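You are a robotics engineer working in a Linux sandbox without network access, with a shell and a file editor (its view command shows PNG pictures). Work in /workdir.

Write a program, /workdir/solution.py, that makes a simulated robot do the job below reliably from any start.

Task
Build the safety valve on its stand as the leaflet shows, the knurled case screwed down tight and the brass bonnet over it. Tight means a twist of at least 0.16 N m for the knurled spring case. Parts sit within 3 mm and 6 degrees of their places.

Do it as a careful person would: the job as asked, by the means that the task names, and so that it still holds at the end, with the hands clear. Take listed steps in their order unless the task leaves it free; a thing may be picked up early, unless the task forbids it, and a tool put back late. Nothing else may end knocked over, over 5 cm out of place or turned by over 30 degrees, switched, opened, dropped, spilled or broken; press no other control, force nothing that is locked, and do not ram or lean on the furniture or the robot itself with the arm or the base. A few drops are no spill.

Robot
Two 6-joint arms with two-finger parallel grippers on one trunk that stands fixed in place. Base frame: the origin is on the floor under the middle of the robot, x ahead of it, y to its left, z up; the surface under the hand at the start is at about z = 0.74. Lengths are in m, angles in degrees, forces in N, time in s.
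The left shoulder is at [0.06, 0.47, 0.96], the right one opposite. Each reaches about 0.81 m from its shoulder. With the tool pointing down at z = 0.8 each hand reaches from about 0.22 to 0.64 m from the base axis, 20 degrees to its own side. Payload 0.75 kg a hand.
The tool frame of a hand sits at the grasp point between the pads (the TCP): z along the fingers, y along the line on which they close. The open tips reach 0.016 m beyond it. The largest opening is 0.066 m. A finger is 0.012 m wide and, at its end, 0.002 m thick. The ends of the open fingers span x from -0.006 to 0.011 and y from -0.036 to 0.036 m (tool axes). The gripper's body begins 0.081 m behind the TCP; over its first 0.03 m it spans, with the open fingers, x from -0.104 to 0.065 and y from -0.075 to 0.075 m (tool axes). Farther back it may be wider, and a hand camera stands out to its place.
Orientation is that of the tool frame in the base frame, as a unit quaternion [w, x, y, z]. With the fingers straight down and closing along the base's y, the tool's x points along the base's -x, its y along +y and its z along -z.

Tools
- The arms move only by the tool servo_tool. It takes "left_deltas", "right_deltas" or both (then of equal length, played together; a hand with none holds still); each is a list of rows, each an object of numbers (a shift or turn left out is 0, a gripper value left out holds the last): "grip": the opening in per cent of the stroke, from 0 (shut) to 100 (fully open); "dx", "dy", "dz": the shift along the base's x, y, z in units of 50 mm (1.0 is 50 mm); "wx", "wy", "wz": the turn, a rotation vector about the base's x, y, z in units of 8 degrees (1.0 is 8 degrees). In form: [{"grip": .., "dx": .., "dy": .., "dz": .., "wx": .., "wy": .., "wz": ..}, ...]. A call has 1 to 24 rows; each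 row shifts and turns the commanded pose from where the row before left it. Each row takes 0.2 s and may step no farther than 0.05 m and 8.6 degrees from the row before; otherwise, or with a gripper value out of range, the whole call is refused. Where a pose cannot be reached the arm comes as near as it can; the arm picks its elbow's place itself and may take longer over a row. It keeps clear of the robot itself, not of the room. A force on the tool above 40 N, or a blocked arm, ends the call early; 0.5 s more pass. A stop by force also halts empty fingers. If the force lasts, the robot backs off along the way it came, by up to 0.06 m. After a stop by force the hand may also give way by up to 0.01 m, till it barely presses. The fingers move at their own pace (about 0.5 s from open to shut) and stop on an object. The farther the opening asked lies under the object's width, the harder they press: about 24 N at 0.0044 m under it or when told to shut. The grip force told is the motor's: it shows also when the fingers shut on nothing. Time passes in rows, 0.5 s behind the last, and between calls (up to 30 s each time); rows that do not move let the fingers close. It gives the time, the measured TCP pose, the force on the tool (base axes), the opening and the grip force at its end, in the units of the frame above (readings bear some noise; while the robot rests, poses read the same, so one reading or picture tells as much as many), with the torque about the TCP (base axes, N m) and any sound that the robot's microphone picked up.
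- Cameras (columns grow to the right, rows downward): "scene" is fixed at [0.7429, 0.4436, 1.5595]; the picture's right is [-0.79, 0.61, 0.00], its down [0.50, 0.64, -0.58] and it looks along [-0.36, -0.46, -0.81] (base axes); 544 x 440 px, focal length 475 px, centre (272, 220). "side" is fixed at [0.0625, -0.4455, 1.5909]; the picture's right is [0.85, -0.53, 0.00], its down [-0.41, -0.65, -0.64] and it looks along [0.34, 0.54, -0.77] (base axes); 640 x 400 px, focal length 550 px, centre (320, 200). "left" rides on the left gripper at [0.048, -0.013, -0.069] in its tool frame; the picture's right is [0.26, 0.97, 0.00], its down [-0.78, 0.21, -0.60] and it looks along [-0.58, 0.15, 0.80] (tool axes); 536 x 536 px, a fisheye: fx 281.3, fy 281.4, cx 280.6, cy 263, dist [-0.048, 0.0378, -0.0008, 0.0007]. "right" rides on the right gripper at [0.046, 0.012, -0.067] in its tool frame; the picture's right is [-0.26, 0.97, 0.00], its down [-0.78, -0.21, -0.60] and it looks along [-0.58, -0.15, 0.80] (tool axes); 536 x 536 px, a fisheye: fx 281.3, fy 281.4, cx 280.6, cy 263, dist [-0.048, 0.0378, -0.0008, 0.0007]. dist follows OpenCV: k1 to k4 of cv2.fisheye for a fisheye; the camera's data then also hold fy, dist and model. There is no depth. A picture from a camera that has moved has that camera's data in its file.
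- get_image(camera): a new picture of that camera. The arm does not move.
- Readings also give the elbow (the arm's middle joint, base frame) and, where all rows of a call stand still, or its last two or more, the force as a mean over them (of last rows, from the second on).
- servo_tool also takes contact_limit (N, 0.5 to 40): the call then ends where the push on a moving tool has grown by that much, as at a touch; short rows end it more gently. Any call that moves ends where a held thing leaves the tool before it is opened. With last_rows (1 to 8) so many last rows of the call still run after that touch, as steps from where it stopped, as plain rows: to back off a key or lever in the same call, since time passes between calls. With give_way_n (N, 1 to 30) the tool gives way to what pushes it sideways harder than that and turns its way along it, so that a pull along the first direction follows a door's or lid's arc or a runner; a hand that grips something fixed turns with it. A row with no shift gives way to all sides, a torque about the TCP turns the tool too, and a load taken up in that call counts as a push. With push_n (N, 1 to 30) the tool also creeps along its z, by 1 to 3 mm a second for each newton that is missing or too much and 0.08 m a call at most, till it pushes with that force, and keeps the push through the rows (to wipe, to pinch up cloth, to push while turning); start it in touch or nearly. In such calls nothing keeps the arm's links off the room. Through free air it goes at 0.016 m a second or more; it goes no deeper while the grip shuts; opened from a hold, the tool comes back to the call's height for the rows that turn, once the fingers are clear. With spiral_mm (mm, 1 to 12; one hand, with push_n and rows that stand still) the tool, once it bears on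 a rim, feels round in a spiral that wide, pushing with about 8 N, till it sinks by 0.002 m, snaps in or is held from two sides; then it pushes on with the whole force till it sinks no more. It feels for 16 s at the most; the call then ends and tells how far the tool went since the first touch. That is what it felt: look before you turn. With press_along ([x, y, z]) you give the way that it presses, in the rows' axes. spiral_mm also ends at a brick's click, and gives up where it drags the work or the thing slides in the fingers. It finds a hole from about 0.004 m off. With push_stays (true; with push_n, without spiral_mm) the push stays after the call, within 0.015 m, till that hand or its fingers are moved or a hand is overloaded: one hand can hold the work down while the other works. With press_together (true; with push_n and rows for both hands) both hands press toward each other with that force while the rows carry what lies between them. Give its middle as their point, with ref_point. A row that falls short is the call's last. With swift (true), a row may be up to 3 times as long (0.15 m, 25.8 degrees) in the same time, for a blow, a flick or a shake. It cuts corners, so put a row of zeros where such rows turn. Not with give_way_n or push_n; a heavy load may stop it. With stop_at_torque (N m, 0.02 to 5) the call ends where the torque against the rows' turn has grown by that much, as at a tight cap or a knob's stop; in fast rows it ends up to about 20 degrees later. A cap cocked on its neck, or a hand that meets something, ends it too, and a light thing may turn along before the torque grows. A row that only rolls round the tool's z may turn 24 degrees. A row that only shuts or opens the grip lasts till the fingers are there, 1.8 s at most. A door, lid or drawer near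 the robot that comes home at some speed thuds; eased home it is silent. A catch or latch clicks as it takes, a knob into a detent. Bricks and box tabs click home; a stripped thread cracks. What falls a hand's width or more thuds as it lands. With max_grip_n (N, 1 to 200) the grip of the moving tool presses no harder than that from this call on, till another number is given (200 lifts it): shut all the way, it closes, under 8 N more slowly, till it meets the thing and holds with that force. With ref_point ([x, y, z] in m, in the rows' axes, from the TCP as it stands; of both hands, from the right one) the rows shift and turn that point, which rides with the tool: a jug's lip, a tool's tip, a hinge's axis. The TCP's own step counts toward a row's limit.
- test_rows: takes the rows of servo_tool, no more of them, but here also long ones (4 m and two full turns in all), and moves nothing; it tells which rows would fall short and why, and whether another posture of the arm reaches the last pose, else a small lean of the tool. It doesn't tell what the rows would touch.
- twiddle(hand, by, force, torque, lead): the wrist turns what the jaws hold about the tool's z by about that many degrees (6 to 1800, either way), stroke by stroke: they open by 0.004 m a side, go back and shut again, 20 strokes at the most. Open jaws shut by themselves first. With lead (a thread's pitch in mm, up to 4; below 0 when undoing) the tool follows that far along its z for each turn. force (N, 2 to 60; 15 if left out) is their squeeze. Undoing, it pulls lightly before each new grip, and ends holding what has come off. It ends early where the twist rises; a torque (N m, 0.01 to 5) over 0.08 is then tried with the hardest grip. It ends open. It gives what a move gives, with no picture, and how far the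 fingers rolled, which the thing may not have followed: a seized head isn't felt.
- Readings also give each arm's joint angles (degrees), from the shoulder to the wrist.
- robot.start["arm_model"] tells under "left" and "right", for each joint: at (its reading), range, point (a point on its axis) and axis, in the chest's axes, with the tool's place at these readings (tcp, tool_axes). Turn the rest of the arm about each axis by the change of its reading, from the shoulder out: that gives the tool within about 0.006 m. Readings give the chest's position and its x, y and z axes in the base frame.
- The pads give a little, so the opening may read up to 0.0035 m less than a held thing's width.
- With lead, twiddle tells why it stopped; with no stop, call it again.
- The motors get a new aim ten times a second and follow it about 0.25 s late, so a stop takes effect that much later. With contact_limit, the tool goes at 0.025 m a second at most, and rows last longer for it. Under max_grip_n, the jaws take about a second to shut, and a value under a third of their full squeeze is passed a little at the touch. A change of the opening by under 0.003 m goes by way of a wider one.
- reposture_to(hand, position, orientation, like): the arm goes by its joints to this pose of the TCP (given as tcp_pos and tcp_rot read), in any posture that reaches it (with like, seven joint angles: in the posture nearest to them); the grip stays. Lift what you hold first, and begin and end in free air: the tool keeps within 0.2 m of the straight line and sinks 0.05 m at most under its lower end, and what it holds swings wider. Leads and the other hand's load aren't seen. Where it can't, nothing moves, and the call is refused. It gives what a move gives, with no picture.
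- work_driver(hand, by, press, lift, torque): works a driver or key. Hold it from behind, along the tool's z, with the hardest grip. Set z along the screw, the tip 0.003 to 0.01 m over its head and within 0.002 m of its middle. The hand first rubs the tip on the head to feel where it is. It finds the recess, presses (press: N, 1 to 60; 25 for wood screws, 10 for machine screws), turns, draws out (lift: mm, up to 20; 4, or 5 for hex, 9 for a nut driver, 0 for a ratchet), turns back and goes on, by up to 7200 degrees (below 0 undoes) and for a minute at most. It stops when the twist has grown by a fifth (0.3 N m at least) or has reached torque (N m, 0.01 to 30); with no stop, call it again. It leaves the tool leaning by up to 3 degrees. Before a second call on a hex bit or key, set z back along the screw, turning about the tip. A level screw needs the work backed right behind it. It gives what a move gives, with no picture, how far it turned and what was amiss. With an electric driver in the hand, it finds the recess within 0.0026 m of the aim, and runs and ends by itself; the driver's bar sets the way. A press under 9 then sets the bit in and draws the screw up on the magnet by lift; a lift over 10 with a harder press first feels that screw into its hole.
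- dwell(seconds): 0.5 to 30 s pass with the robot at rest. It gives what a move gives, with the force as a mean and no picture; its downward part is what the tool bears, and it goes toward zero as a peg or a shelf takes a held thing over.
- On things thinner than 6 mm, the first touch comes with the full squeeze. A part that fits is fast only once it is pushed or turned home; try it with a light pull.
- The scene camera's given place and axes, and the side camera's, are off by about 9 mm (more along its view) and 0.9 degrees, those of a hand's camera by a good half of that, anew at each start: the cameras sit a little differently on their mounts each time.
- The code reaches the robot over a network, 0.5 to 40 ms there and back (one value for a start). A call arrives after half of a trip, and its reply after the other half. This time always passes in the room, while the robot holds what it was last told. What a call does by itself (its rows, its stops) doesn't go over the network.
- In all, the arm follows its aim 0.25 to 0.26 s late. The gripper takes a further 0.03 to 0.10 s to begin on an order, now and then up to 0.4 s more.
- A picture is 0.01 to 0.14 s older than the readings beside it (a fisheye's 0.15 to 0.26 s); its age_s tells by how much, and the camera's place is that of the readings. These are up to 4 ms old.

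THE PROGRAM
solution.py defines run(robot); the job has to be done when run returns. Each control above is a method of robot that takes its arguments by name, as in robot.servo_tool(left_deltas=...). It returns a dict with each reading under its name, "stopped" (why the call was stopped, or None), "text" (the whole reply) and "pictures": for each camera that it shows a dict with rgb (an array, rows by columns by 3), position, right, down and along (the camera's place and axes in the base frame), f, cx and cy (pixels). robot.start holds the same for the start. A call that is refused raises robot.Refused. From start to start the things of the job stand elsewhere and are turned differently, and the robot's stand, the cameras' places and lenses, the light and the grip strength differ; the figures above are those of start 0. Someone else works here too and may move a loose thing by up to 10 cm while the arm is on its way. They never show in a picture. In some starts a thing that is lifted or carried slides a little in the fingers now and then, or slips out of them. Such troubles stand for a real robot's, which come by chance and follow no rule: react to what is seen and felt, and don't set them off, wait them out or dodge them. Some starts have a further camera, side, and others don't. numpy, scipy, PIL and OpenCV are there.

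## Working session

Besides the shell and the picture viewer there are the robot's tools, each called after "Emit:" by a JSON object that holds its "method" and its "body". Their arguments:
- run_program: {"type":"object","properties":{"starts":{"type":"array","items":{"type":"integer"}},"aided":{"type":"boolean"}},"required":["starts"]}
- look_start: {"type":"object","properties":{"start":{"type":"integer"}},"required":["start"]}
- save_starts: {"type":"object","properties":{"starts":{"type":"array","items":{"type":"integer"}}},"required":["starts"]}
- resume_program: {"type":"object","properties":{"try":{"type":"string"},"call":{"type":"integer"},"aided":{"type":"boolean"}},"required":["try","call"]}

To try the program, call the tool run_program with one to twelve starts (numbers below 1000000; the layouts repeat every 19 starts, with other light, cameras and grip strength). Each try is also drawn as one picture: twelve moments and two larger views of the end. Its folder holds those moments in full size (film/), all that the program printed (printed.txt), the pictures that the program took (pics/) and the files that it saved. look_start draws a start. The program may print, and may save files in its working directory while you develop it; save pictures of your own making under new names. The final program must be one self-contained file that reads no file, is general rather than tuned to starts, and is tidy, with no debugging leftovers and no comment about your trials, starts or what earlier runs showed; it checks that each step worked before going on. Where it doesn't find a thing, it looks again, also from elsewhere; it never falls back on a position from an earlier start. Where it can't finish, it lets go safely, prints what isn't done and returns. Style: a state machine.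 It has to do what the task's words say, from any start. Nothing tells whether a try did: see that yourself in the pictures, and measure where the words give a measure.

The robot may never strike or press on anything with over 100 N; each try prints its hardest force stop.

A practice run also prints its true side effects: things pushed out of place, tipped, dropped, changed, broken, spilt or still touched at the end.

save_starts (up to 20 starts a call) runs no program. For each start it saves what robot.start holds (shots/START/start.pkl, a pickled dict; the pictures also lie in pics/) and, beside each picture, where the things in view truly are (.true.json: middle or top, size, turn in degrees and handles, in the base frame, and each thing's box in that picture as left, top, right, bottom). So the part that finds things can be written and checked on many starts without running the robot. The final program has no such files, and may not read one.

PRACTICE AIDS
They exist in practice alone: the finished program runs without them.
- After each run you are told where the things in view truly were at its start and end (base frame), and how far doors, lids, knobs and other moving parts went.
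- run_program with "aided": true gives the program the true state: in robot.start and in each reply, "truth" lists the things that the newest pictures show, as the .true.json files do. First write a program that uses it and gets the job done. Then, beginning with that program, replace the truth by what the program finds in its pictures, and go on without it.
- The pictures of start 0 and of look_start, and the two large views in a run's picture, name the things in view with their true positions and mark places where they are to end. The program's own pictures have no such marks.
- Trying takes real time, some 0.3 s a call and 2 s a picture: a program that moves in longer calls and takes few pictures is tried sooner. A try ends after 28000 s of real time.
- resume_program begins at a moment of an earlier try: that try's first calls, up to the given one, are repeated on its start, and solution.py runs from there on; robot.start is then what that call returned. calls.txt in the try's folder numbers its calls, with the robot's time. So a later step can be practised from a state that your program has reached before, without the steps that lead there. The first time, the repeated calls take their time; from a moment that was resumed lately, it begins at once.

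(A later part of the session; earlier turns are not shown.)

```bash
cd /workdir; cat dev/p5_find.py
```

```text
# ---------------------------------------------------------------- searching

def spread_on_table(points, placements):
    """Points of a body, for each placement (x, y, turn) of it on the table."""
    x, y, turn = placements.T[..., None]
    cos, sin = np.cos(turn), np.sin(turn)
    return np.stack([x + cos * points[:, 0] - sin * points[:, 1], y + sin * points[:, 0] + cos * points[:, 1],
                     TABLE_Z + points[:, 2] + 0 * x], -1)


def search_stand(sight):
    """The stand's rough pose: a bronze flange on a grey plate, with the label and the rack to tell its turn."""
    def border(x0, x1, y0, y1, z):
        return np.vstack([line((*a, z), (*b, z), spacing=20)[:, :3] for a, b in rectangle(x0, x1, y0, y1)])

    def agreement(patches, placements):
        probes = [sight.probe(canvas, spread_on_table(points, placements)) for canvas, points in patches]
        return sum((value + 0.3 * (1 - clear)).mean(1) for value, clear, _ in probes)

    bronze, grey, green = (sight.canvas(sight.view.likeness(colour)) for colour in (BRONZE, GREY, GREEN))
    round_patches = [(bronze, circle(25, 23, count=12)[:, :3]), (grey, circle(41, 10, count=12)[:, :3]),
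                     (green, circle(86, 0, count=12)[:, :3])]
    places = grid(np.arange(0.2, 0.62, 0.004), np.arange(-0.4, 0.4, 0.004), [0])
    places = places[np.argsort(-agreement(round_patches, places))[:120]]
    places = (places[:, None] + grid([0], [0], np.arange(-180, 180, 2.5) * DEG)).reshape(-1, 3)
    x, y, turn = places[agreement(round_patches + [
        (grey, border(-44, 44, -56, 56, 10)), (green, border(-55, 55, -67, 67, 4)),
        (bronze, border(-105, 65, 133, 187, 14)), (green, border(-118, 78, 120, 200, 6)),
        (sight.canvas(sight.view.whiteness() / 2), line((-40, -35, 10), (-40, 35, 10), spacing=8)[:, :3])], places).argmax()]
    return Pose([x, y, TABLE_Z], rot_z(turn))


def search_leaflet(sights):
    """The leaflet's pose from its white lower edge and sides, or None."""
    across = np.linspace(-0.195, 0.195, 12)[:, None] * [0, 1, 0]
    up = np.linspace(0.02, 0.2, 4)[:, None] * LEAFLET.SLOPE
    inside = np.vstack([across + 0.008 * LEAFLET.SLOPE, up + [0, 0.2, 0], up - [0, 0.2, 0]])
    outside = np.vstack([across - [0.008, 0, 0], up + [0, 0.225, 0], up - [0, 0.225, 0]])
    places = grid(np.arange(0.42, 0.8, 0.008), np.arange(-0.4, 0.41, 0.02), np.arange(-24, 25, 3) * DEG)
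    inside, outside = spread_on_table(inside, places), spread_on_table(outside, places)
    score = 0
    for sight in sights:
        white = sight.probe(sight.canvas(sight.view.whiteness()), inside)[0]
        score = score + (white * sight.probe(sight.canvas(sight.view.likeness(GREEN)), outside)[0]).sum(1)
    x, y, turn = places[score.argmax()]
    return Pose([x, y, TABLE_Z], rot_z(turn)) if score.max() > 6 else None


def search_bare_table(sights):
    """Places before the robot where the table was seen to be bare all round."""
    spots = grid(np.arange(0.24, 0.5, 0.015), np.arange(-0.33, 0.33, 0.015), [TABLE_Z])
    points = spots[:, None] + np.vstack([circle(radius, 0, count=8)[:, :3] for radius in (18, 42)])
    green = np.max([sight.probe(sight.canvas(sight.view.likeness(GREEN)), points)[0] for sight in sights], 0)
    return spots[(green > 0.5).all(1)]


class PartSearch:
    """Looks for one part in a set of sights, by its colour and its outline."""

    def __init__(self, part, sights):
        self.part, self.sights = part, sights
        shades = [sight.view.likeness(part.colour) for sight in sights]
        self.canvases = [sight.canvas(shade) for sight, shade in zip(sights, shades)]
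        self.masks = [sight.repainted(shade) for sight, shade in zip(sights, shades)]

    def colour_at(self, points):
        probes = np.array([sight.probe(canvas, points[:, None]) for sight, canvas in zip(self.sights, self.canvases)])
        value, clear, _ = probes[..., 0].sum(0)
        return value / (clear + 0.3)

    def match(self, centres, axes, margin):
        """How well the part's colour fills, and ends at, its outline in each of these poses."""
        total = weights = 0
        for sight, canvas in zip(self.sights, self.canvases):
            toward = sight.camera.p - centres
            side = unit(np.cross(axes, toward))
            frames = np.stack([np.cross(side, axes), side, axes], 1)
            elevation = np.arcsin(np.clip((unit(toward) * axes).sum(1), -1, 1))
            points, normals = np.moveaxis(self.part.stencils[np.round(elevation / (10 * DEG)).astype(int) + 9] @ frames[:, None], 1, 0)
            inner, clear_in, light_in = sight.probe(canvas, centres[:, None] + points - margin * normals)
            outer, clear_out, light_out = sight.probe(canvas, centres[:, None] + points + margin * normals)
            weight = clear_in * clear_out * np.minimum(0.25 / np.linalg.norm(toward, axis=1, keepdims=True), 1) ** 2
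            step = np.maximum(1 - outer, 0.8 * np.tanh(np.abs(light_in - light_out) / 0.35))
            total, weights = total + (weight * inner * (0.2 + 0.8 * step)).sum(1), weights + weight.sum(1)
        return total / (weights + 4)

    def quality(self, fit, samples=30):
        """From 0 to about 1: how sure it is that the fitted outline is that of the part. Fewer samples than these count against it."""
        fill = self.match(fit.place.p[None], fit.place.axis[None], 2 * MM)[0]
        return (fit.support * min(1, fill / 0.5) + max(0, fill - 0.62)) * min(1, fit.count / samples)

    def candidates(self, centres, axes, count):
        """The best few of these poses, each unlike the ones before."""
        score = np.concatenate([self.match(centres[i:i + 4000], axes[i:i + 4000], 2.8 * MM) for i in range(0, len(centres), 4000)])
        for _ in range(count):
            best = score.argmax()
            if score[best] < 0.15:
                return
            yield axis_pose(centres[best], axes[best])
            score[(np.linalg.norm(centres - centres[best], axis=1) < 0.5 * self.part.radius + 0.004) & (axes @ axes[best] > 0.9)] = 0

    def fit(self, expected, prior, reaches):
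        """The better of two fits: one led by the edges alone, and one led at first by where the part's colour ends."""
        rough = Fit(self.part, self.masks, expected, prior, reaches).place
        return max(Fit(self.part, self.sights, expected, prior, reaches),
                   Fit(self.part, self.sights, expected, prior, (2, 2), rough), key=self.quality)

    def best(self, fits):
        """The pose and the quality of the best of these fits."""
        return max(((fit.place, self.quality(fit)) for fit in fits), key=lambda pair: pair[1], default=(None, 0.0))

    def on_table(self, stand, spots, tilts):
        """The part's likeliest pose at rest over one of the spots, at one of the tilts, and its quality."""
        floors = BENCH.floor(stand.inv(spots))
        spots = np.vstack([spots, (spots + UP * floors[:, None])[floors > 0]])
        centres, axes = [], []
        for tilt in np.array(tilts) * DEG:
            middles = spots + UP * self.part.rest_height(tilt)
            likeness = self.colour_at(middles)
            if self.part is COLLAR:
                likeness = np.mean([self.colour_at(middles + ring[:3]) for ring in circle(8, 0, count=4)], 0)
            middles = middles[np.argsort(-likeness)[:min(2500, (likeness > 0.35).sum())]]
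            turns = np.arange(0, 360 if tilt != np.pi / 2 or self.part.handed else 180, 360 if np.sin(tilt) < 0.1 else self.part.turn_step)
            for turn in turns * DEG:
                centres.append(middles)
                axes.append(np.tile(rot_z(turn) @ rot_y(tilt) @ UP, (len(middles), 1)))
        centres, axes = np.vstack(centres), np.vstack(axes)
        free = ~self.sunk(stand, centres, axes, 4 * MM)
        if not free.any():
            return None, 0.0
        fits = [self.at_rest(stand, place) for place in self.candidates(centres[free], axes[free], 5)]
        if self.part is BONNET:
            fits += [self.at_rest(stand, axis_pose(fit.place.p, -fit.place.axis)) for fit in fits if abs(fit.place.axis[2]) < 0.7]
        return self.best(fit for fit in fits if not self.sunk(stand, fit.place.p[None], fit.place.axis[None], 2.5 * MM)[0])

    def sunk(self, stand, centres, axes, depth):
        """Whether the part, in each of these poses, would reach deeper than this into the stand or the rack."""
        along = np.linspace(-0.4, 0.4, 5) * self.part.height
        core = np.minimum(np.interp(along, *self.part.profile.T[::-1]), self.part.height / 2 - np.abs(along))
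        points = stand.inv(centres[:, None] + along[:, None] * axes[:, None])
        return (BENCH.distance(points) < core - depth).any(1) | (np.hypot(*stand.inv(centres).T[:2]) < 0.02)

    def at_rest(self, stand, place, reaches=(5, 4, 3, 2, 2)):
        """Fits the part near a pose. Standing or lying flat, it is held to the surface beneath."""
        tilt, floor = angle_between(place.axis, UP), TABLE_Z + BENCH.floor(stand.inv(place.p))
        flat = min((0, self.part.lying_tilt * DEG, np.pi), key=lambda t: abs(t - tilt))
        if abs(flat - tilt) > 6 * DEG or abs(place.p[2] - floor - self.part.rest_height(flat)) > 3 * MM:
            return self.fit(place, stiffness(3 * MM, 8 * DEG), reaches)
        turn = np.arctan2(place.axis[1], place.axis[0])
        rest = Pose([*place.p[:2], floor + self.part.rest_height(flat)], rot_z(turn) @ rot_y(flat))
        to_world = Pose(R=rest.R).adjoint()
        free = stiffness(np.array([5, 5, 0.25]) * MM, np.array([0.15, 0.15, 10]) * DEG)
        return self.fit(rest, to_world.T @ free @ to_world, reaches)

    def in_hand(self, tool, hold):
        """The part's likeliest pose in the tool frame, and its quality.

        It is taken to lie as before, unless a pose in which it has slid or swung matches clearly better.
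        """
        along, across, swing = grid(np.arange(-0.5, 0.55, 2 * MM / self.part.height) * self.part.height,
                                    np.arange(-6, 10, 3) * MM, np.arange(-60, 61, 6) * DEG).T
        swing = swing + np.arctan2(hold.axis[0], hold.axis[2])
        axes = np.c_[np.sin(swing), 0 * swing, np.cos(swing)]
        centres = Fingers.PAD + along[:, None] * axes + across[:, None] * np.cross(axes, [0, 1, 0])
        options = [(*self.between_pads(tool, hold, 1.0), 0.15)]
        for place in self.candidates(tool(centres), axes @ tool.R.T, 3):
            found, quality = self.between_pads(tool, tool.inv @ place, 2.5)
            options.append((found, quality, -0.25 * angle_between(found.axis, hold.axis)))
        return max(options, key=lambda option: option[1] + option[2])[:2]

    def between_pads(self, tool, hold, doubt):
        to_pad = hold.shifted(-Fingers.PAD).adjoint()
        free = stiffness(np.array([0.8 * doubt, 0.4, 1.5 * doubt]) * MM, np.array([0.7, doubt, 0.7]) * DEG)
        fit = Fit(self.part, self.sights, tool @ hold, to_pad.T @ free @ to_pad)
        return tool.inv @ fit.place, self.quality(fit, 10 + 8 * doubt)

    def on_valve(self, seat):
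        """The part's likeliest pose on the valve, from its seat up, and its quality. It may have caught askew."""
        rises = np.arange(0, TABLE_Z + 0.1 + self.part.height / 2 - seat.p[2], 3 * MM)
        prior = stiffness(np.array([0.7, 0.7, 3]) * MM, 2.5 * DEG)
        fits = [Fit(self.part, self.sights, seat.shifted(rise * UP), prior, (4, 3, 2, 2)) for rise in rises]
        fit = max(fits, key=lambda fit: fit.support * min(1, fit.count / 30) - (fit.place.p - seat.p)[2])
        upright = fit.place, fit.support * min(1, fit.count / 30)
        if upright[1] > 0.75:
            return upright
        across, leans = np.arange(-12, 13, 3) * MM, np.tan(np.arange(-40, 41, 8) * DEG)
        poses = grid(across, across, rises, leans, leans, [1])
        askew = self.best(self.fit(place, stiffness(3 * MM, 8 * DEG), (6, 5, 4, 3, 2, 2))
                          for place in self.candidates(seat.p + poses[:, :3], unit(poses[:, 3:]), 8))
        return askew if askew[1] > upright[1] + 0.07 else upright
```

```bash
cd /workdir; cat dev/p9_job.py
```

```text
# ---------------------------------------------------------------- the job

class Job(Workplace):
    """A state machine: each state is a method that does one step, checks it and returns the next state."""
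    MOST_STEPS, MOST_MISHAPS = 400, 25
    TIGHT, AMPLE = 0.16, 0.23
    MIDDLE = np.array([(0.4, 0.05, TABLE_Z), (0.38, -0.08, TABLE_Z), (0.42, 0.18, TABLE_Z), (0.33, 0, TABLE_Z)])
    # Views for the survey: the spot looked at (ahead of the stand, toward the arm's side), distance, turn and lean.
    SURVEY = (((-0.03, 0.05), 0.2, 40, 0), ((-0.02, 0), 0.13, -20, 0), ((0, 0), 0.15, 10, 28), ((-0.04, 0.02), 0.13, 85, 5),
              ((0.12, 0.17), 0.18, 0, 10), ((-0.02, 0.27), 0.2, 0, 0))

    def __init__(self, robot):
        super().__init__(robot)
        self.part = self.grasp = self.origin = self.goal = self.target = None
        self.gripped, self.blocked, self.twist, self.tight = 0.0, 0, 0.0, False
        self.not_found = set()

    def run(self):
        state, mishaps = self.begin, 0
        for _ in range(self.MOST_STEPS):
            if state is None or mishaps > self.MOST_MISHAPS:
                break
            try:
                state = state()
            except (Mishap, self.robot.Refused) as mishap:
                print(f'{state.__name__}: {mishap}')
                state, mishaps = self.recover, mishaps + 1
        self.withdraw()

    # ---- states that find things

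    def begin(self):
        """Calibrates the cameras and the arms on the pictures of the start, and takes the hands aside."""
        for arm in self.arms[::-1]:
            self.calibrate(arm, View(self.robot.start['pictures'][arm.side], arm.opening))
        for arm in self.arms[::-1]:
            self.park(arm)
        return self.find_stand

    def find_stand(self):
        """Takes each camera that has not yet seen the stand over the table till it does."""
        calibration = self.scene.calibration
        for arm in self.arms:
            spots = [self.scene.stand.p] * 2 * bool(calibration.sightings) + list(self.MIDDLE * [1, arm.outward, 1])
            for spot, turn in zip(spots, (30, -20, 70, 0, -50, 50)):
                tool = self.planner.viewpoint(arm, spot, 0.18, turn * arm.outward)
                if tool and not calibration.knows(arm.linkage):
                    self.go(arm, tool)
                    self.calibrate(arm, arm.picture())
            if not calibration.knows(arm.linkage):
                calibration.forget()
                raise Mishap(f'the {arm.side} camera does not find the stand')
        return self.survey

    def survey(self):
        """Looks over the table with both hands, which also refines the calibration, and finds the leaflet and the parts."""
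        calibration, taken = self.scene.calibration, []
        for arm in self.arms:
            sightings = len(calibration.sightings)
            for (ahead, aside), distance, turn, lean in self.SURVEY:
                spot = self.scene.stand.p + [ahead, aside * arm.outward, 0]
                tool = self.planner.viewpoint(arm, spot, distance, turn * arm.outward, lean)
                if tool:
                    self.go(arm, tool)
                    taken.append((self.look()[0], arm, arm.q))
            if len(calibration.sightings) < sightings + 2:
                calibration.forget()
                raise Mishap(f'the {arm.side} camera does not see the stand where it was found')
        shots = [(view, calibration.tool(arm.linkage, q), arm.mount) for view, arm, q in taken]
        sights = self.sights(shots)
        self.scene.leaflet, self.scene.bare = search_leaflet(sights), search_bare_table(sights)
        trace('stand', self.scene.stand.p * 1e3, calibration.values[2] / DEG, 'leaflet', self.scene.leaflet and (self.scene.leaflet.p * 1e3, rot_vector(self.scene.leaflet.R)[2] / DEG), 'bare', len(self.scene.bare))  #D
        for part in PARTS[::-1]:
            self.search(part, shots, self.scene.stand.p, 0.45)
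        return self.choose

    def choose(self):
        if CASE in self.built and not self.tight:
            return self.tighten
        loose = PARTS[len(self.built):]
        if not loose:
            return None
        missing = [part for part in loose if part not in self.scene.places and (part is loose[0] or part not in self.not_found)]
        self.part = missing[-1] if missing else loose[0]
        return self.locate if missing else self.plan

    def locate(self):
        if not self.hunt(self.part):
            if self.part in self.not_found:
                print(f'the {self.part.name} is nowhere to be seen')
                return None
            self.not_found.add(self.part)
            self.empty_grasps = []
        return self.choose

    # ---- states that fetch a part

    def plan(self):
        """Chooses how to take the part: straight to the valve, by way of a free spot, or after room has been made."""
        part, planner = self.part, self.planner
        grasps, self.goal = planner.grasps(part, self.scene.places[part]), self.scene.on_valve(part)
        cost, self.grasp = planner.transfer(grasps, self.goal)
        trace('plan direct', cost)  #D
        if cost > 9:
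            grasp, rest = planner.relay(part, grasps, cost - 1)
            if grasp:
                self.grasp, self.goal = grasp, rest
        if not self.grasp:
            return self.move_neighbour
        trace('plan', part.name, self.grasp.arm.side, self.grasp.hold.axis, self.grasp.station, self.grasp.opening * 1e3, self.grasp.arm.joints(self.grasp.tool) / DEG, 'goal', self.goal.p * 1e3, self.goal.axis)  #D
        return self.approach

    def move_neighbour(self):
        """Plans to take away a loose part that leaves the fingers no room."""
        planner, place = self.planner, self.scene.places[self.part]
        for other, there in self.scene.parts(self.part):
            distance = np.linalg.norm(there.p - place.p)
            if other in self.built or distance > 0.14 \
                    or not any(np.isfinite(planner.make_room(grasp, other)) for _, grasp in planner.grasps(self.part, place)):
                continue
            spots = [spot for spot in self.scene.free_spots(other, Planner.BETWEEN_ARMS) if np.linalg.norm(spot - place.p) > distance + 0.04]
            grasps = planner.grasps(other, there)
            options = by_cost((*planner.transfer(grasps, rest), rest) for rest in Planner.rests(other, spots[:2]))
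            if options:
                self.part, (_, self.grasp, self.goal) = other, options[0]
                return self.approach
        return self.shove

    def shove(self):
        """Pushes a part that can't be taken where it lies into the open, with the fingers shut."""
        try:
            arm, start, end = self.planner.shove(self.part)
        finally:
            self.lose(self.part)
        self.go(arm, start)
        self.look()
        arm.grip(0)
        self.descend(start, (0.06, 0.03, 0.012, 0))
        arm.follow(arm.line(end, 3 * MM), contact_limit=14)
        self.planner.failed.append(start)
        self.release()
        return self.choose

    def follow_part(self):
        """Looks at the part that is to be taken, and shifts the grasp with it. Its neighbours must not have moved."""
        old, shots = self.scene.places[self.part], [self.look()]
        fit, quality = self.remeasure(self.part, shots)
        if quality < self.GOOD - 0.1:
            self.lose(self.part)
            raise Mishap(f'the {self.part.name} is not where it was')
        self.scene.places[self.part] = fit.place
        self.grasp.tool = Pose(fit.place.p, rot_between(old.axis, fit.place.axis)) @ Pose(-old.p) @ self.grasp.tool
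        for part in self.review(shots, old.p):
            raise Mishap(f'the {part.name} is not where it was')

    def descend(self, tool, heights):
        """Lowers the open fingers toward a pose by these stops above it."""
        short = self.arm.lower(tool, Fingers.PAD, heights) - heights[-1]
        trace('descend', short * 1e3, (self.arm.tool.p - tool.p) * 1e3)  #D
        if self.arm.reply['stopped'] and short > 2 * MM or short > 5 * MM:
            self.planner.failed.append(tool)
            raise Mishap('the hand met something on its way down')

    def approach(self):
        """Comes over the part, looks again, and lowers the open fingers round it."""
        arm, grasp = self.grasp.arm, self.grasp
        self.go(arm, grasp.tool)
        self.follow_part()
        arm.grip(grasp.opening)
        place = self.scene.places[self.part]
        over = place.p[2] + self.part.rest_height(angle_between(place.axis, -UP)) + 0.012 - grasp.tool(Fingers.TIP)[2]
        self.descend(grasp.tool, (over + 0.025, over + 0.006))
        self.follow_part()
        self.descend(grasp.tool, (over,))
        arm.centre(grasp.tool, Fingers.PAD, 1.0 * MM)
        self.lose(self.part)
        self.descend(grasp.tool, [*np.arange(over - 0.016, 0.012, -0.016), 0.006, 0])
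        arm.centre(grasp.tool, Fingers.PAD)
        return self.take

    def take(self):
        arm, part = self.arm, self.part
        self.origin = self.grasp.tool @ self.grasp.hold
        hold = arm.tool.inv @ self.origin
        arm.grip(0)
        self.gripped = arm.opening
        trace('take', hold.p * 1e3, hold.axis, 'width', arm.opening * 1e3, Grasp.width(part) * 1e3, arm.reply[arm.side + '_gripper_force'])  #D
        if not -4 * MM < self.gripped - Grasp.width(part) < 2 * MM:
            self.empty_grasps += [self.origin.p[:2]] * (self.gripped < 2 * MM)
            self.planner.failed.append(self.grasp.tool)
            raise Mishap(f'the fingers did not close on the {part.name}')
        self.load = [(part, axis_pose(hold.p * [1, 0, 1], unit(hold.axis * [1, 0, 1])))]
        self.rise()
        return self.carry if self.held_well() else self.put_aside

    @property
    def holding(self):
        return bool(self.load) and self.arm.opening > self.gripped - 3 * MM

    def held_well(self):
        """Measures how the part lies in the hand. Returns whether it is still held as it should be.

        Where it can't be made out, the load also gets the lowest pose to which it may have slid.
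        """
        (part, hold), (view, tool, mount) = self.load[0], self.look()
        if not self.holding:
            raise Mishap(f'the {part.name} slipped out of the fingers')
        found, quality = PartSearch(part, [Sight(view, tool @ mount, [(view.fingers, tool)])]).in_hand(tool, hold)
        trace('hold', quality, (found.p - hold.p) * 1e3, (found.axis - hold.axis) / DEG, 'width', self.arm.opening * 1e3)  #D
        if quality < self.GOOD - 0.1:
            self.load = [(part, hold), (part, hold.shifted(-0.6 * part.height * tool.R[2]))]
            return False
        self.load = [(part, found)]
        return self.arm.opening < self.gripped + 2.5 * MM

    def carry(self):
        self.target = self.planner.setting(self.arm, *self.load[0], self.goal)[1]
        if not self.target:
            return self.put_aside
        self.go(self.arm, self.target)
        if np.linalg.norm((self.goal.p - self.scene.stand.p)[:2]) > 0.01:
            self.held_well()
            return self.set_down
        return self.insert if self.held_well() else self.put_aside

    # ---- states that put a part down

    def aim(self):
        """The tool's pose that brings the part, as it lies in the hand now, to the goal; and the part's foot in the tool frame."""
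        part, hold = self.load[0]
        R = rot_between(self.target.R @ hold.axis, self.goal.axis) @ self.target.R
        return Pose(self.goal.p - R @ hold.p, R), hold(-UP * part.height / 2)

    def release(self):
        if self.load:
            self.arm.grip(max(Grasp.opened(self.part, 9 * MM), self.arm.opening + 0.012))
        self.load = []
        self.rise()
        self.arm.grip(Arm.STROKE)

    def insert(self):
        """Centres the part over the place where the close fit begins, and slides it down to its seat."""
        arm, part = self.arm, self.part
        self.goal = self.scene.on_valve(part)
        entry = (Scene.ENTRIES[part] - Scene.LANDINGS[part]) * MM
        target, foot = self.aim()
        if self.planner.lift(target, self.load) > entry + 0.035 or self.blocked % 2:
            arm.lower(target, foot, entry + np.array([0.06, 0.044, 0.028, 0.012]))
            if not self.held_well():
                return self.put_aside
        self.goal = self.scene.on_valve(part).shifted(rot_z(2.4 * self.blocked) @ [0.8 * MM * (self.blocked > 1), 0, 0])
        target, foot = self.aim()
        if (arm.tool(foot) - target(foot))[2] < entry - 3 * MM:
            self.rise()
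            return self.carry
        arm.lower(target, foot, entry + np.array([0.017, 0.009, 0.004]))
        centred = arm.centre(target, foot)
        trace('centred', centred, (arm.tool(foot) - target(foot)) * 1e3, arm.nudge / DEG)  #D
        short = arm.lower(target, foot, [*np.arange(entry - 0.008, 0.008, -0.014), -0.003]) if centred else entry
        trace('seated', (arm.tool(foot) - target(foot)) * 1e3, arm.reply[arm.side + '_wrist_force'], arm.opening * 1e3)  #D
        if self.holding and short > Scene.SLACKS[part] * MM:
            print(f'insert: the {part.name} did not go home')
            self.blocked += 1
            if self.blocked % 2:
                arm.feel_to(target.shifted((entry + 0.016) * UP), foot)
                return self.insert
            self.planner.failed.append(target)
            self.rise()
            return self.carry if self.held_well() and self.blocked % 6 else self.put_aside
        self.scene.places[part] = self.scene.on_valve(part)
        self.release()
        return self.inspect

    def put_aside(self):
        """Takes a part that is badly held to where it can be put down and taken anew."""
        part, hold = self.load[0]
        here = self.arm.tool(hold.p)
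        rests = Planner.rests(part, self.scene.free_spots(part, here))
        if self.origin.p[2] < self.scene.floor(self.origin.p) + 0.045 and np.linalg.norm((self.origin.p - here)[:2]) < 0.02:
            rests.append(self.origin)
        options = [(self.planner.setting(self.arm, part, hold, rest), rest) for rest in rests]
        options = by_cost((cost + 12 * Scene.detour(rest.p, here) + 2 * (rest.axis[2] < 0.9), tool, rest) for (cost, tool), rest in options)
        if not options:
            raise Mishap(f'there is nowhere to put the {part.name} down')
        _, self.target, self.goal = options[0]
        trace('aside', self.goal.p * 1e3, self.goal.axis)  #D
        self.go(self.arm, self.target)
        self.held_well()
        return self.set_down

    def set_down(self):
        target, foot = self.aim()
        short = self.arm.lower(target, self.load[0][1].p, (0.05, 0.02, 0.006, -0.001))
        trace('set down', short * 1e3)  #D
        self.scene.places[self.part] = self.goal
        self.release()
        return self.choose

    def inspect(self):
        """Looks whether the part sits on the valve as it should. One that hangs too high or askew is taken again."""
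        part, seat = self.part, self.scene.on_valve(self.part, Scene.SEATS)
        if part in self.built:
            self.built.remove(part)
        shots = []
        for turn in (0, 55, -55):
            shots += self.look_at(seat.p, 0.09, turn, 22)
            place, quality = PartSearch(part, self.sights(shots, part)).on_valve(seat) if shots else (None, 0.0)
            trace('inspect', part.name, quality, place and ((place.p - seat.p) * 1e3, angle_between(place.axis, UP) / DEG))  #D
            if quality > self.SURE:
                break
        if quality < self.GOOD + 0.05:
            self.scene.places.pop(part, None)
            self.hints[part] = seat.p
            print(f'inspect: the {part.name} is not on the valve')
            return self.choose
        self.scene.places[part] = place
        miss = place.p - self.scene.on_valve(part).p
        if max(miss[2], np.hypot(*miss[:2])) < 2.5 * MM and angle_between(place.axis, UP) < 5 * DEG:
            self.built.append(part)
            self.blocked = 0
        if part is CASE:
            self.tight = self.twist >= self.TIGHT and place.p[2] < seat.p[2] + 1.5 * MM
        return self.choose

    # ---- screwing the case down

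    def turn(self, start, end, rows=1, **options):
        """Turns the hand about the valve from one angle of the stroke to another. Returns whether it was stopped."""
        arm, grasp = self.arm, self.grasp
        angles = np.linspace(start, end, int(abs(end - start) / (6.5 * DEG)) + 2)[1:]
        if abs(grasp.hold.axis[0]) < 0.05:
            path = [arm.aim + np.r_[np.zeros(5), angle - start] for angle in angles]
        else:
            path = [arm.joints(grasp.spun(angle)) for angle in angles]
        return bool(arm.follow(path * rows, **options))

    def tighten(self):
        """Turns the case stroke by stroke till it takes hold, then by small steps till the twist is ample."""
        self.part, self.twist = CASE, 0.0
        seat = self.scene.on_valve(CASE, Scene.SEATS)
        self.grasp = grasp = self.planner.screwing(seat.shifted((self.scene.places[CASE].p - seat.p) * UP / 3))
        if not grasp:
            raise Mishap('no hand can turn the spring case')
        arm, half, opening = grasp.arm, Planner.HALF_STROKE, Grasp.opened(CASE, 8 * MM)
        trace('screwing', arm.side, grasp.hold.axis, arm.joints(grasp.spun(-half)) / DEG, arm.joints(grasp.spun(half)) / DEG)  #D
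        self.go(arm, grasp.spun(-half))
        self.look()
        arm.grip(opening)
        self.descend(grasp.spun(-half), (0.024, 0.008, 0))
        free_twists, seated, wrenches = [0.08], False, 0
        for _ in range(24):
            arm.centre(grasp.spun(-half), Fingers.PAD, 1.2 * MM)
            arm.grip(0)
            if abs(arm.opening - Grasp.width(CASE)) > 4 * MM:
                raise Mishap('the fingers did not close on the spring case')
            if seated:
                self.wrench(np.median(free_twists))
                seated, wrenches = self.twist > self.TIGHT / 2, wrenches + 1
            else:
                seated = self.turn(-half, half, stop_at_torque=0.1) or arm.twist > np.median(free_twists) + 0.12
                free_twists += [] if seated else [arm.twist]
                trace('stroke', seated, wrap(rot_vector(grasp.tool.R @ arm.tool.R.T)[2]) / DEG, arm.twist, (arm.tool(Fingers.PAD) - grasp.tool(Fingers.PAD)) * 1e3, arm.opening * 1e3)  #D
            arm.grip(opening)
            if self.twist >= (self.AMPLE if wrenches < 2 else self.TIGHT):
                break
            if self.turn(wrap(rot_vector(grasp.tool.R @ arm.tool.R.T)[2]), -half):
                raise Mishap('the open hand was stopped at the spring case')
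        self.release()
        if self.twist < self.TIGHT:
            raise Mishap('the spring case did not become tight')
        return self.inspect

    def wrench(self, friction):
        """Turns on by small steps, and notes the twist that the case holds against."""
        angles, twists = np.arange(0, 43, 3) * DEG - Planner.HALF_STROKE, []
        for start, end in zip(angles, angles[1:]):
            if self.turn(start, end, rows=3):
                raise Mishap('the hand was stopped on the spring case')
            twists.append(self.arm.twist - friction)
            if len(twists) > 1 and min(twists[-2:]) >= self.AMPLE:
                break
        self.twist = max(map(min, twists, twists[1:]))
        trace('wrench', friction, np.array(twists), self.twist)  #D

    # ---- when something went wrong, and the end

    def recover(self):
        """Frees the hand and raises it. A part that is still held is put aside; one that is not is looked for."""
        if not self.part:
            return self.find_stand
        arm = self.arm
        if self.load:
            arm.grip(0)
            if self.holding:
                self.rise()
                return self.put_aside
            self.hints[self.part] = arm.tool(self.load[0][1].p)
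            self.load = []
        arm.grip(min(arm.opening + 0.012, Arm.STROKE) if abs(arm.reply[arm.side + '_gripper_force']) > 3 else arm.opening)
        self.rise()
        arm.grip(Arm.STROKE)
        over_valve = np.linalg.norm((arm.tool.p - self.scene.stand.p)[:2]) < 0.035
        return self.inspect if over_valve and self.part in PARTS[:len(self.built) + 1] else self.choose

    def withdraw(self):
        """Puts down what is held, takes the hand away, and tells what is left undone."""
        steps = [self.put_aside, self.set_down] * bool(self.load) + [self.release, lambda: self.park(self.arm)] * bool(self.part)
        for step in steps:
            try:
                if self.load or step not in (self.set_down, self.release):
                    step()
            except (Mishap, self.robot.Refused) as mishap:
                print(f'withdraw: {mishap}')
        undone = [f'the {part.name} is not fitted' for part in PARTS if part not in self.built]
        undone += ['the spring case is not tight'] * (not self.tight)
        print('Not done: ' + '; '.join(undone) if undone else f'The valve is built; the case holds {self.twist:.2f} N m.')


def run(robot):
    Job(robot).run()
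```

```bash
cd /workdir; cat dev/p6_arm.py dev/p8_look.py
```

```text
# ---------------------------------------------------------------- moving an arm

class Mishap(Exception):
    """A step did not go as it should."""


class Arm:
    """Moves one hand to true poses. Joint friction is led against, and what is left is taken out by the readings."""
    STROKE = 0.066
    PLAY = np.array([0.18, 0.72, 0.35, 0.12, 0.15, 0.3]) * DEG
    SAG = np.array([0, 0, -0.6, 0, 0, 0]) * DEG

    def __init__(self, robot, side, calibration):
        self.robot, self.side, self.calibration, self.linkage = robot, side, calibration, Linkage(side)
        self.mount, self.trim, self.outward = None, Pose(), np.sign(self.linkage.shoulder[1])
        self.note(robot.start)
        self.forget_command()

    def note(self, reply):
        self.reply, self.q, self.opening = reply, self.linkage.joints(reply), reply[self.side + '_gripper_width']
        return reply

    def forget_command(self):
        """After a call that the robot has steered or cut short, its command lies about where the hand is."""
        self.aim = self.led = self.q
        self.command = self.linkage.forward(self.q)
        self.way, self.offset, self.nudge = np.zeros(6), np.zeros(6), np.zeros(3)
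        self.in_force = self.offset, self.nudge

    @property
    def tool(self):
        return self.trim @ self.calibration.tool(self.linkage, self.q)

    @property
    def push(self):
        return self.reply[self.side + '_wrist_force'][2]

    @property
    def twist(self):
        """The torque against a clockwise roll of the tool, the wrist's friction included."""
        return -float(self.linkage.forward(self.q).axis @ self.reply[self.side + '_moment'])

    def joints(self, tool):
        return self.calibration.joints(self.linkage, self.trim.inv @ tool)

    def rows_to(self, q):
        goal = self.linkage.forward(q)
        lever = goal.axis * Linkage.HAND
        goal = Pose(goal.p + self.offset[:3] + np.cross(self.nudge, lever), rot(self.offset[3:] + self.nudge) @ goal.R)
        led = q + wrap(self.linkage.inverse(goal) - q)
        self.way = np.clip(self.way + (led - self.led) / (0.1 * DEG), -1, 1)
        command = self.linkage.forward(led + self.way * self.PLAY + self.SAG)
        step = np.r_[(command.p - self.command.p) / 0.05, rot_vector(command.R @ self.command.R.T) / (8 * DEG)]
        self.aim, self.led, self.command, self.in_force = q, led, command, (self.offset, self.nudge)
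        count = int(max(np.linalg.norm(step[:3]), np.linalg.norm(step[3:])) / 0.95) + 1
        return [dict(zip(('dx', 'dy', 'dz', 'wx', 'wy', 'wz'), map(float, step / count)))] * count

    def follow(self, path, **options):
        """Runs through a list of joint aims. Returns why the robot stopped early, or None."""
        self.way = self.way / 2
        rows = [row for q in path for row in self.rows_to(q)]
        for first in range(0, len(rows), 24):
            stopped = self.note(self.robot.servo_tool(**{self.side + '_deltas': rows[first:first + 24]}, **options))['stopped']
            if stopped:
                self.forget_command()
                return stopped
        return None

    def line(self, target, pace):
        """Joint aims on the straight way to a true pose, about pace apart."""
        start, end = self.linkage.forward(self.aim), self.linkage.forward(self.joints(target))
        turn = rot_vector(end.R @ start.R.T)
        count = int(max(np.linalg.norm(end.p - start.p), 0.2 * np.linalg.norm(turn)) / pace) + 1
        return [self.linkage.inverse(Pose(start.p + (end.p - start.p) * share, rot(turn * share) @ start.R))
                for share in np.arange(1, count + 1) / count]

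    def sweep(self, start, end):
        """Joint aims from one posture to another, slow at both ends."""
        span = max(np.abs((end - start) / [4, 4, 5, 6, 6, 7]).max() / DEG, 1)
        shares = np.arange(1, int(span) + 3) / (int(span) + 2)
        return [start + (end - start) * (0.6 * share + 0.2 * (1 - np.cos(np.pi * share))) for share in shares]

    def travel(self, path):
        """A move through free air, from which the arm's standing error is learnt."""
        self.nudge = np.zeros(3)
        stopped = self.follow(path)
        if stopped:
            raise Mishap(f'the {self.side} arm was stopped: {stopped}')
        goal, here = self.linkage.forward(self.aim), self.linkage.forward(self.q)
        miss = np.r_[goal.p - here.p, rot_vector(goal.R @ here.R.T)]
        if np.linalg.norm(miss[:3]) > 0.04:
            self.forget_command()
            raise Mishap(f'the {self.side} arm fell short of its aim')
        self.offset = self.offset + 0.7 * miss

    def lean_by(self, miss, point):
        """Has the wrist take up the level part of a point's miss. Returns the rest."""
        lever = self.tool(point) - self.tool(-Linkage.HAND * UP)
        turn = 0.7 * np.cross(UP, miss) / lever[2]
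        self.nudge = self.nudge + turn
        return (miss - np.cross(turn, lever)) * UP

    def feel_to(self, stop, point):
        """A slow, straight move, whose miss is taken into the next. Returns whether it met nothing.

        The point rides with the tool. A move that falls short with no rise in the push is repeated.
        """
        for _ in range(2):
            push = self.push
            stopped = self.follow(self.line(stop, 5 * MM), contact_limit=14)
            miss = stop(point) - self.tool(point)
            short = miss[2] < -5 * MM
            if stopped or short and self.push > push + 3:
                break
            self.offset = self.offset + 0.75 * np.r_[miss if np.hypot(*miss[:2]) > 2.5 * MM else self.lean_by(miss, point), 0, 0, 0]
            if not short:
                return True
        return False

    def lower(self, target, point, heights):
        """Comes straight down toward the target by these stops above it. Returns how high above it the point stands."""
        for height in heights:
            passed = height > 0.01 and (self.tool(point) - target(point))[2] < height + 3 * MM
            if not passed and not self.feel_to(target.shifted(height * UP), point):
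                break
        return (self.tool(point) - target(point))[2]

    def centre(self, target, point, within=0.6 * MM):
        """Brings the point over its target by the wrist alone. Returns whether it got near enough."""
        rise = (self.offset - self.in_force[0])[2]
        self.offset, self.nudge = self.in_force
        for tolerance in within * np.linspace(1, 3, 12):
            miss = target(point) - self.tool(point)
            centred = np.hypot(*miss[:2]) < tolerance
            if centred:
                break
            self.lean_by(miss, point)
            if np.linalg.norm(self.nudge) > 3 * DEG or self.follow([self.aim]):
                break
        self.offset, self.nudge = self.in_force[0] + np.r_[rise * UP, 0, 0, 0], self.in_force[1]
        return centred

    def grip(self, opening):
        share = float(np.clip(100 * opening / self.STROKE, 0, 100))
        if self.note(self.robot.servo_tool(**{self.side + '_deltas': [{'grip': share}]}))['stopped']:
            self.forget_command()
            self.note(self.robot.servo_tool(**{self.side + '_deltas': [{'grip': share}]}))

    def picture(self):
        self.note(self.robot.dwell(seconds=0.5))
        return View(self.robot.get_image(camera=self.side)['pictures'][self.side], self.opening)


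# ---------------------------------------------------------------- looking about

class Workplace:
    """Moves the hands over the table, one at a time, and keeps the scene true to what their cameras see.

    A shot is a view with the tool's pose and the camera's pose on the tool.
    """
    DOUBTFUL, GOOD, SURE = 0.3, 0.55, 0.72
    SPOTS = grid(np.arange(0.16, 0.7, 0.003), np.arange(-0.74, 0.5, 0.003), [TABLE_Z])
    LOOKOUTS = grid([0.3, 0.5], [-0.6, -0.4, -0.2, 0, 0.2, 0.36], [TABLE_Z])

    def __init__(self, robot):
        self.robot, self.scene = robot, Scene()
        self.arms = [Arm(robot, side, self.scene.calibration) for side in ('right', 'left')]
        self.planner = Planner(self.scene, self.arms)
        self.arm, self.load, self.built, self.hints, self.empty_grasps = None, [], [], {}, []

    def park(self, arm):
        arm.trim = Pose()
        arm.travel(self.planner.path(arm, Pose([0.3, 0.45 * arm.outward, 1.0], rot_y(np.pi))))

    def go(self, arm, tool):
        """Brings a hand to a pose, or as far over it as is above everything, the other hand being out of the way."""
        if self.arm not in (None, arm):
            self.park(self.arm)
        self.arm, arm.trim = arm, Pose()
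        arm.travel(self.planner.path(arm, tool, self.load))

    def rise(self):
        lift = self.planner.lift(self.arm.tool, self.load)
        if lift > 3 * MM:
            self.arm.travel(self.arm.line(self.arm.tool.shifted(lift * UP), 0.012))

    def fit_stand(self, arm, view, start=None):
        """Fits the stand in a view, from where it is expected or from a rough pose."""
        calibration, camera = self.scene.calibration, arm.tool @ arm.mount
        in_hand = [(solid, arm.tool @ place) for solid, place in [(view.fingers, Pose())] + self.load]
        sight = Sight(view, Pose(), [(solid, camera.inv @ place) for solid, place in in_hand + self.scene.parts()])
        if start and not calibration.sightings:
            calibration.values[:3] = *start.p[:2], rot_vector(start.R)[2]
        expected, slopes, noise = calibration.expectation(arm.linkage, arm.q, arm.mount)
        prior = np.linalg.inv(slopes @ calibration.covariance @ slopes.T + noise)
        fit = Fit(BENCH, [sight], expected, prior, (12, 10, 8) * bool(start) + (6, 4, 3, 2, 2), start and camera.inv @ start)
        trace('   register', arm.side, bool(start), fit.count, fit.support, expected.change_to(fit.place) * np.repeat([1e3, 1 / DEG], 3))  #D
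        return fit

    def register(self, arm, view):
        """Improves the calibration by the stand in a view, and trims the tool's pose to it. Returns whether that worked."""
        calibration, arm.trim = self.scene.calibration, Pose()
        fit = self.fit_stand(arm, view)
        if fit.support < 0.45 or fit.count < 50:
            return False
        calibration.add(arm.linkage, arm.q, arm.mount, fit)
        expected, _, noise = calibration.expectation(arm.linkage, arm.q, arm.mount)
        seen = expected.changed(np.linalg.solve(fit.info + np.linalg.inv(noise), fit.info @ expected.change_to(fit.place)))
        arm.trim = self.scene.stand @ seen.inv @ arm.mount.inv @ arm.tool.inv
        return True

    def calibrate(self, arm, view):
        """Finds the camera on the hand, and the stand before it. Returns whether both worked."""
        arm.mount, arm.trim = find_mount([view], arm.linkage.forward(arm.q).inv @ view.camera), Pose()
        if not arm.mount:
            return False
        rough = search_stand(Sight(view, arm.tool @ arm.mount, [(view.fingers, arm.tool)]))
        starts = rough, rough @ Pose(R=rot_z(np.pi))
        evidence = [fit.count * (fit.support - 0.5) for fit in (self.fit_stand(arm, view, start) for start in starts)]
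        fit = self.fit_stand(arm, view, starts[np.argmax(evidence)])
        if fit.support < 0.56 or fit.count < 180:
            return False
        self.scene.calibration.add(arm.linkage, arm.q, arm.mount, fit)
        return True

    def look(self):
        view = self.arm.picture()
        self.register(self.arm, view)
        return view, self.arm.tool, self.arm.mount

    def look_at(self, target, distance, turn=0, lean=0):
        """Takes a shot of a place with whichever hand suits it. Returns a list of it, empty where none can."""
        options = [(arm, self.planner.viewpoint(arm, target, distance, turn, lean)) for arm in self.arms]
        options = [(angle_between(tool.axis, -UP) + 0.3 * (arm is not self.arm), arm, tool) for arm, tool in options if tool]
        if not options:
            return []
        self.go(*cheapest(options)[1:])
        return [self.look()]

    def look_round(self, spot, distance):
        spot = np.r_[spot[:2], TABLE_Z]
        return [shot for turn, lean in ((-50, 0), (0, 25), (50, 0)) for shot in self.look_at(spot, distance, turn, lean)]

    def sights(self, shots, part=None):
        """Shots as sights of one part, with the fingers and all other things as what may hide it."""
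        things = [(BENCH, self.scene.stand)] + self.scene.parts(part)
        return [Sight(view, tool @ mount, [(view.fingers, tool)] + things) for view, tool, mount in shots]

    def search(self, part, shots, near, reach=0.16, enough=SURE):
        """Searches the shots for a loose part. Notes its place where the match is good enough, else a hint. Returns the match.

        Spots where the fingers have twice shut on nothing are left out.
        """
        spots = self.SPOTS[np.linalg.norm((self.SPOTS - near)[:, :2], axis=1) < reach]
        spots = spots[(np.linalg.norm(spots[:, None, :2] - np.reshape(self.empty_grasps, (-1, 2)), axis=-1) < 0.015).sum(1) < 2]
        if self.scene.leaflet:
            spots = spots[LEAFLET.distance(self.scene.leaflet.inv(spots)) > 0]
        if not shots or not len(spots):
            return 0.0
        search = PartSearch(part, self.sights(shots, part))
        place, quality = search.on_table(self.scene.stand, spots, (0, part.lying_tilt))
        if quality < 0.9:
            odd_place, odd_quality = search.on_table(self.scene.stand, spots, (25, 48, 70) + (115, 180) * part.handed)
            if odd_quality > quality + 0.07:
                place, quality = odd_place, odd_quality
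        trace('search', part.name, quality, place and (place.p * 1e3, place.axis))  #D
        if quality > enough:
            self.scene.places[part] = place
        if quality > self.DOUBTFUL:
            self.hints[part] = place.p
        return quality

    def remeasure(self, part, shots):
        """Fits a loose part where it was last seen. Returns the fit and its quality."""
        search = PartSearch(part, self.sights(shots, part))
        fit = search.at_rest(self.scene.stand, self.scene.places[part], (8, 6, 4, 3, 2, 2))
        trace('remeasure', part.name, search.quality(fit), fit.count, fit.support, (fit.place.p - self.scene.places[part].p) * 1e3, angle_between(self.scene.places[part].axis, fit.place.axis) / DEG)  #D
        return fit, search.quality(fit)

    def lose(self, part):
        self.hints[part] = self.scene.places.pop(part).p

    def review(self, shots, spot):
        """Checks that the loose parts round a spot are still where they were. Returns those that are not."""
        gone = []
        for part, place in self.scene.parts():
            if shots and part not in self.built and np.linalg.norm((place.p - spot)[:2]) < 0.15:
                fit, quality = self.remeasure(part, shots)
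                if fit.count > 50 and quality < self.DOUBTFUL:
                    self.lose(part)
                    gone.append(part)
        return gone

    def hunt(self, part):
        """Looks for a loose part, first where it is likeliest, then all over the table. Returns whether it is found."""
        hint = self.hints.get(part, self.scene.stand.p)
        for spot in [hint, *sorted(self.LOOKOUTS, key=lambda spot: np.linalg.norm(spot - hint))]:
            shots = self.look_round(spot, 0.18)
            for other in self.review(shots, spot):
                self.search(other, shots, spot)
            if self.DOUBTFUL < self.search(part, shots, spot) <= self.SURE:
                self.search(part, self.look_round(self.hints[part], 0.1), self.hints[part], 0.03, self.GOOD)
            if part in self.scene.places:
                return True
        return False
```

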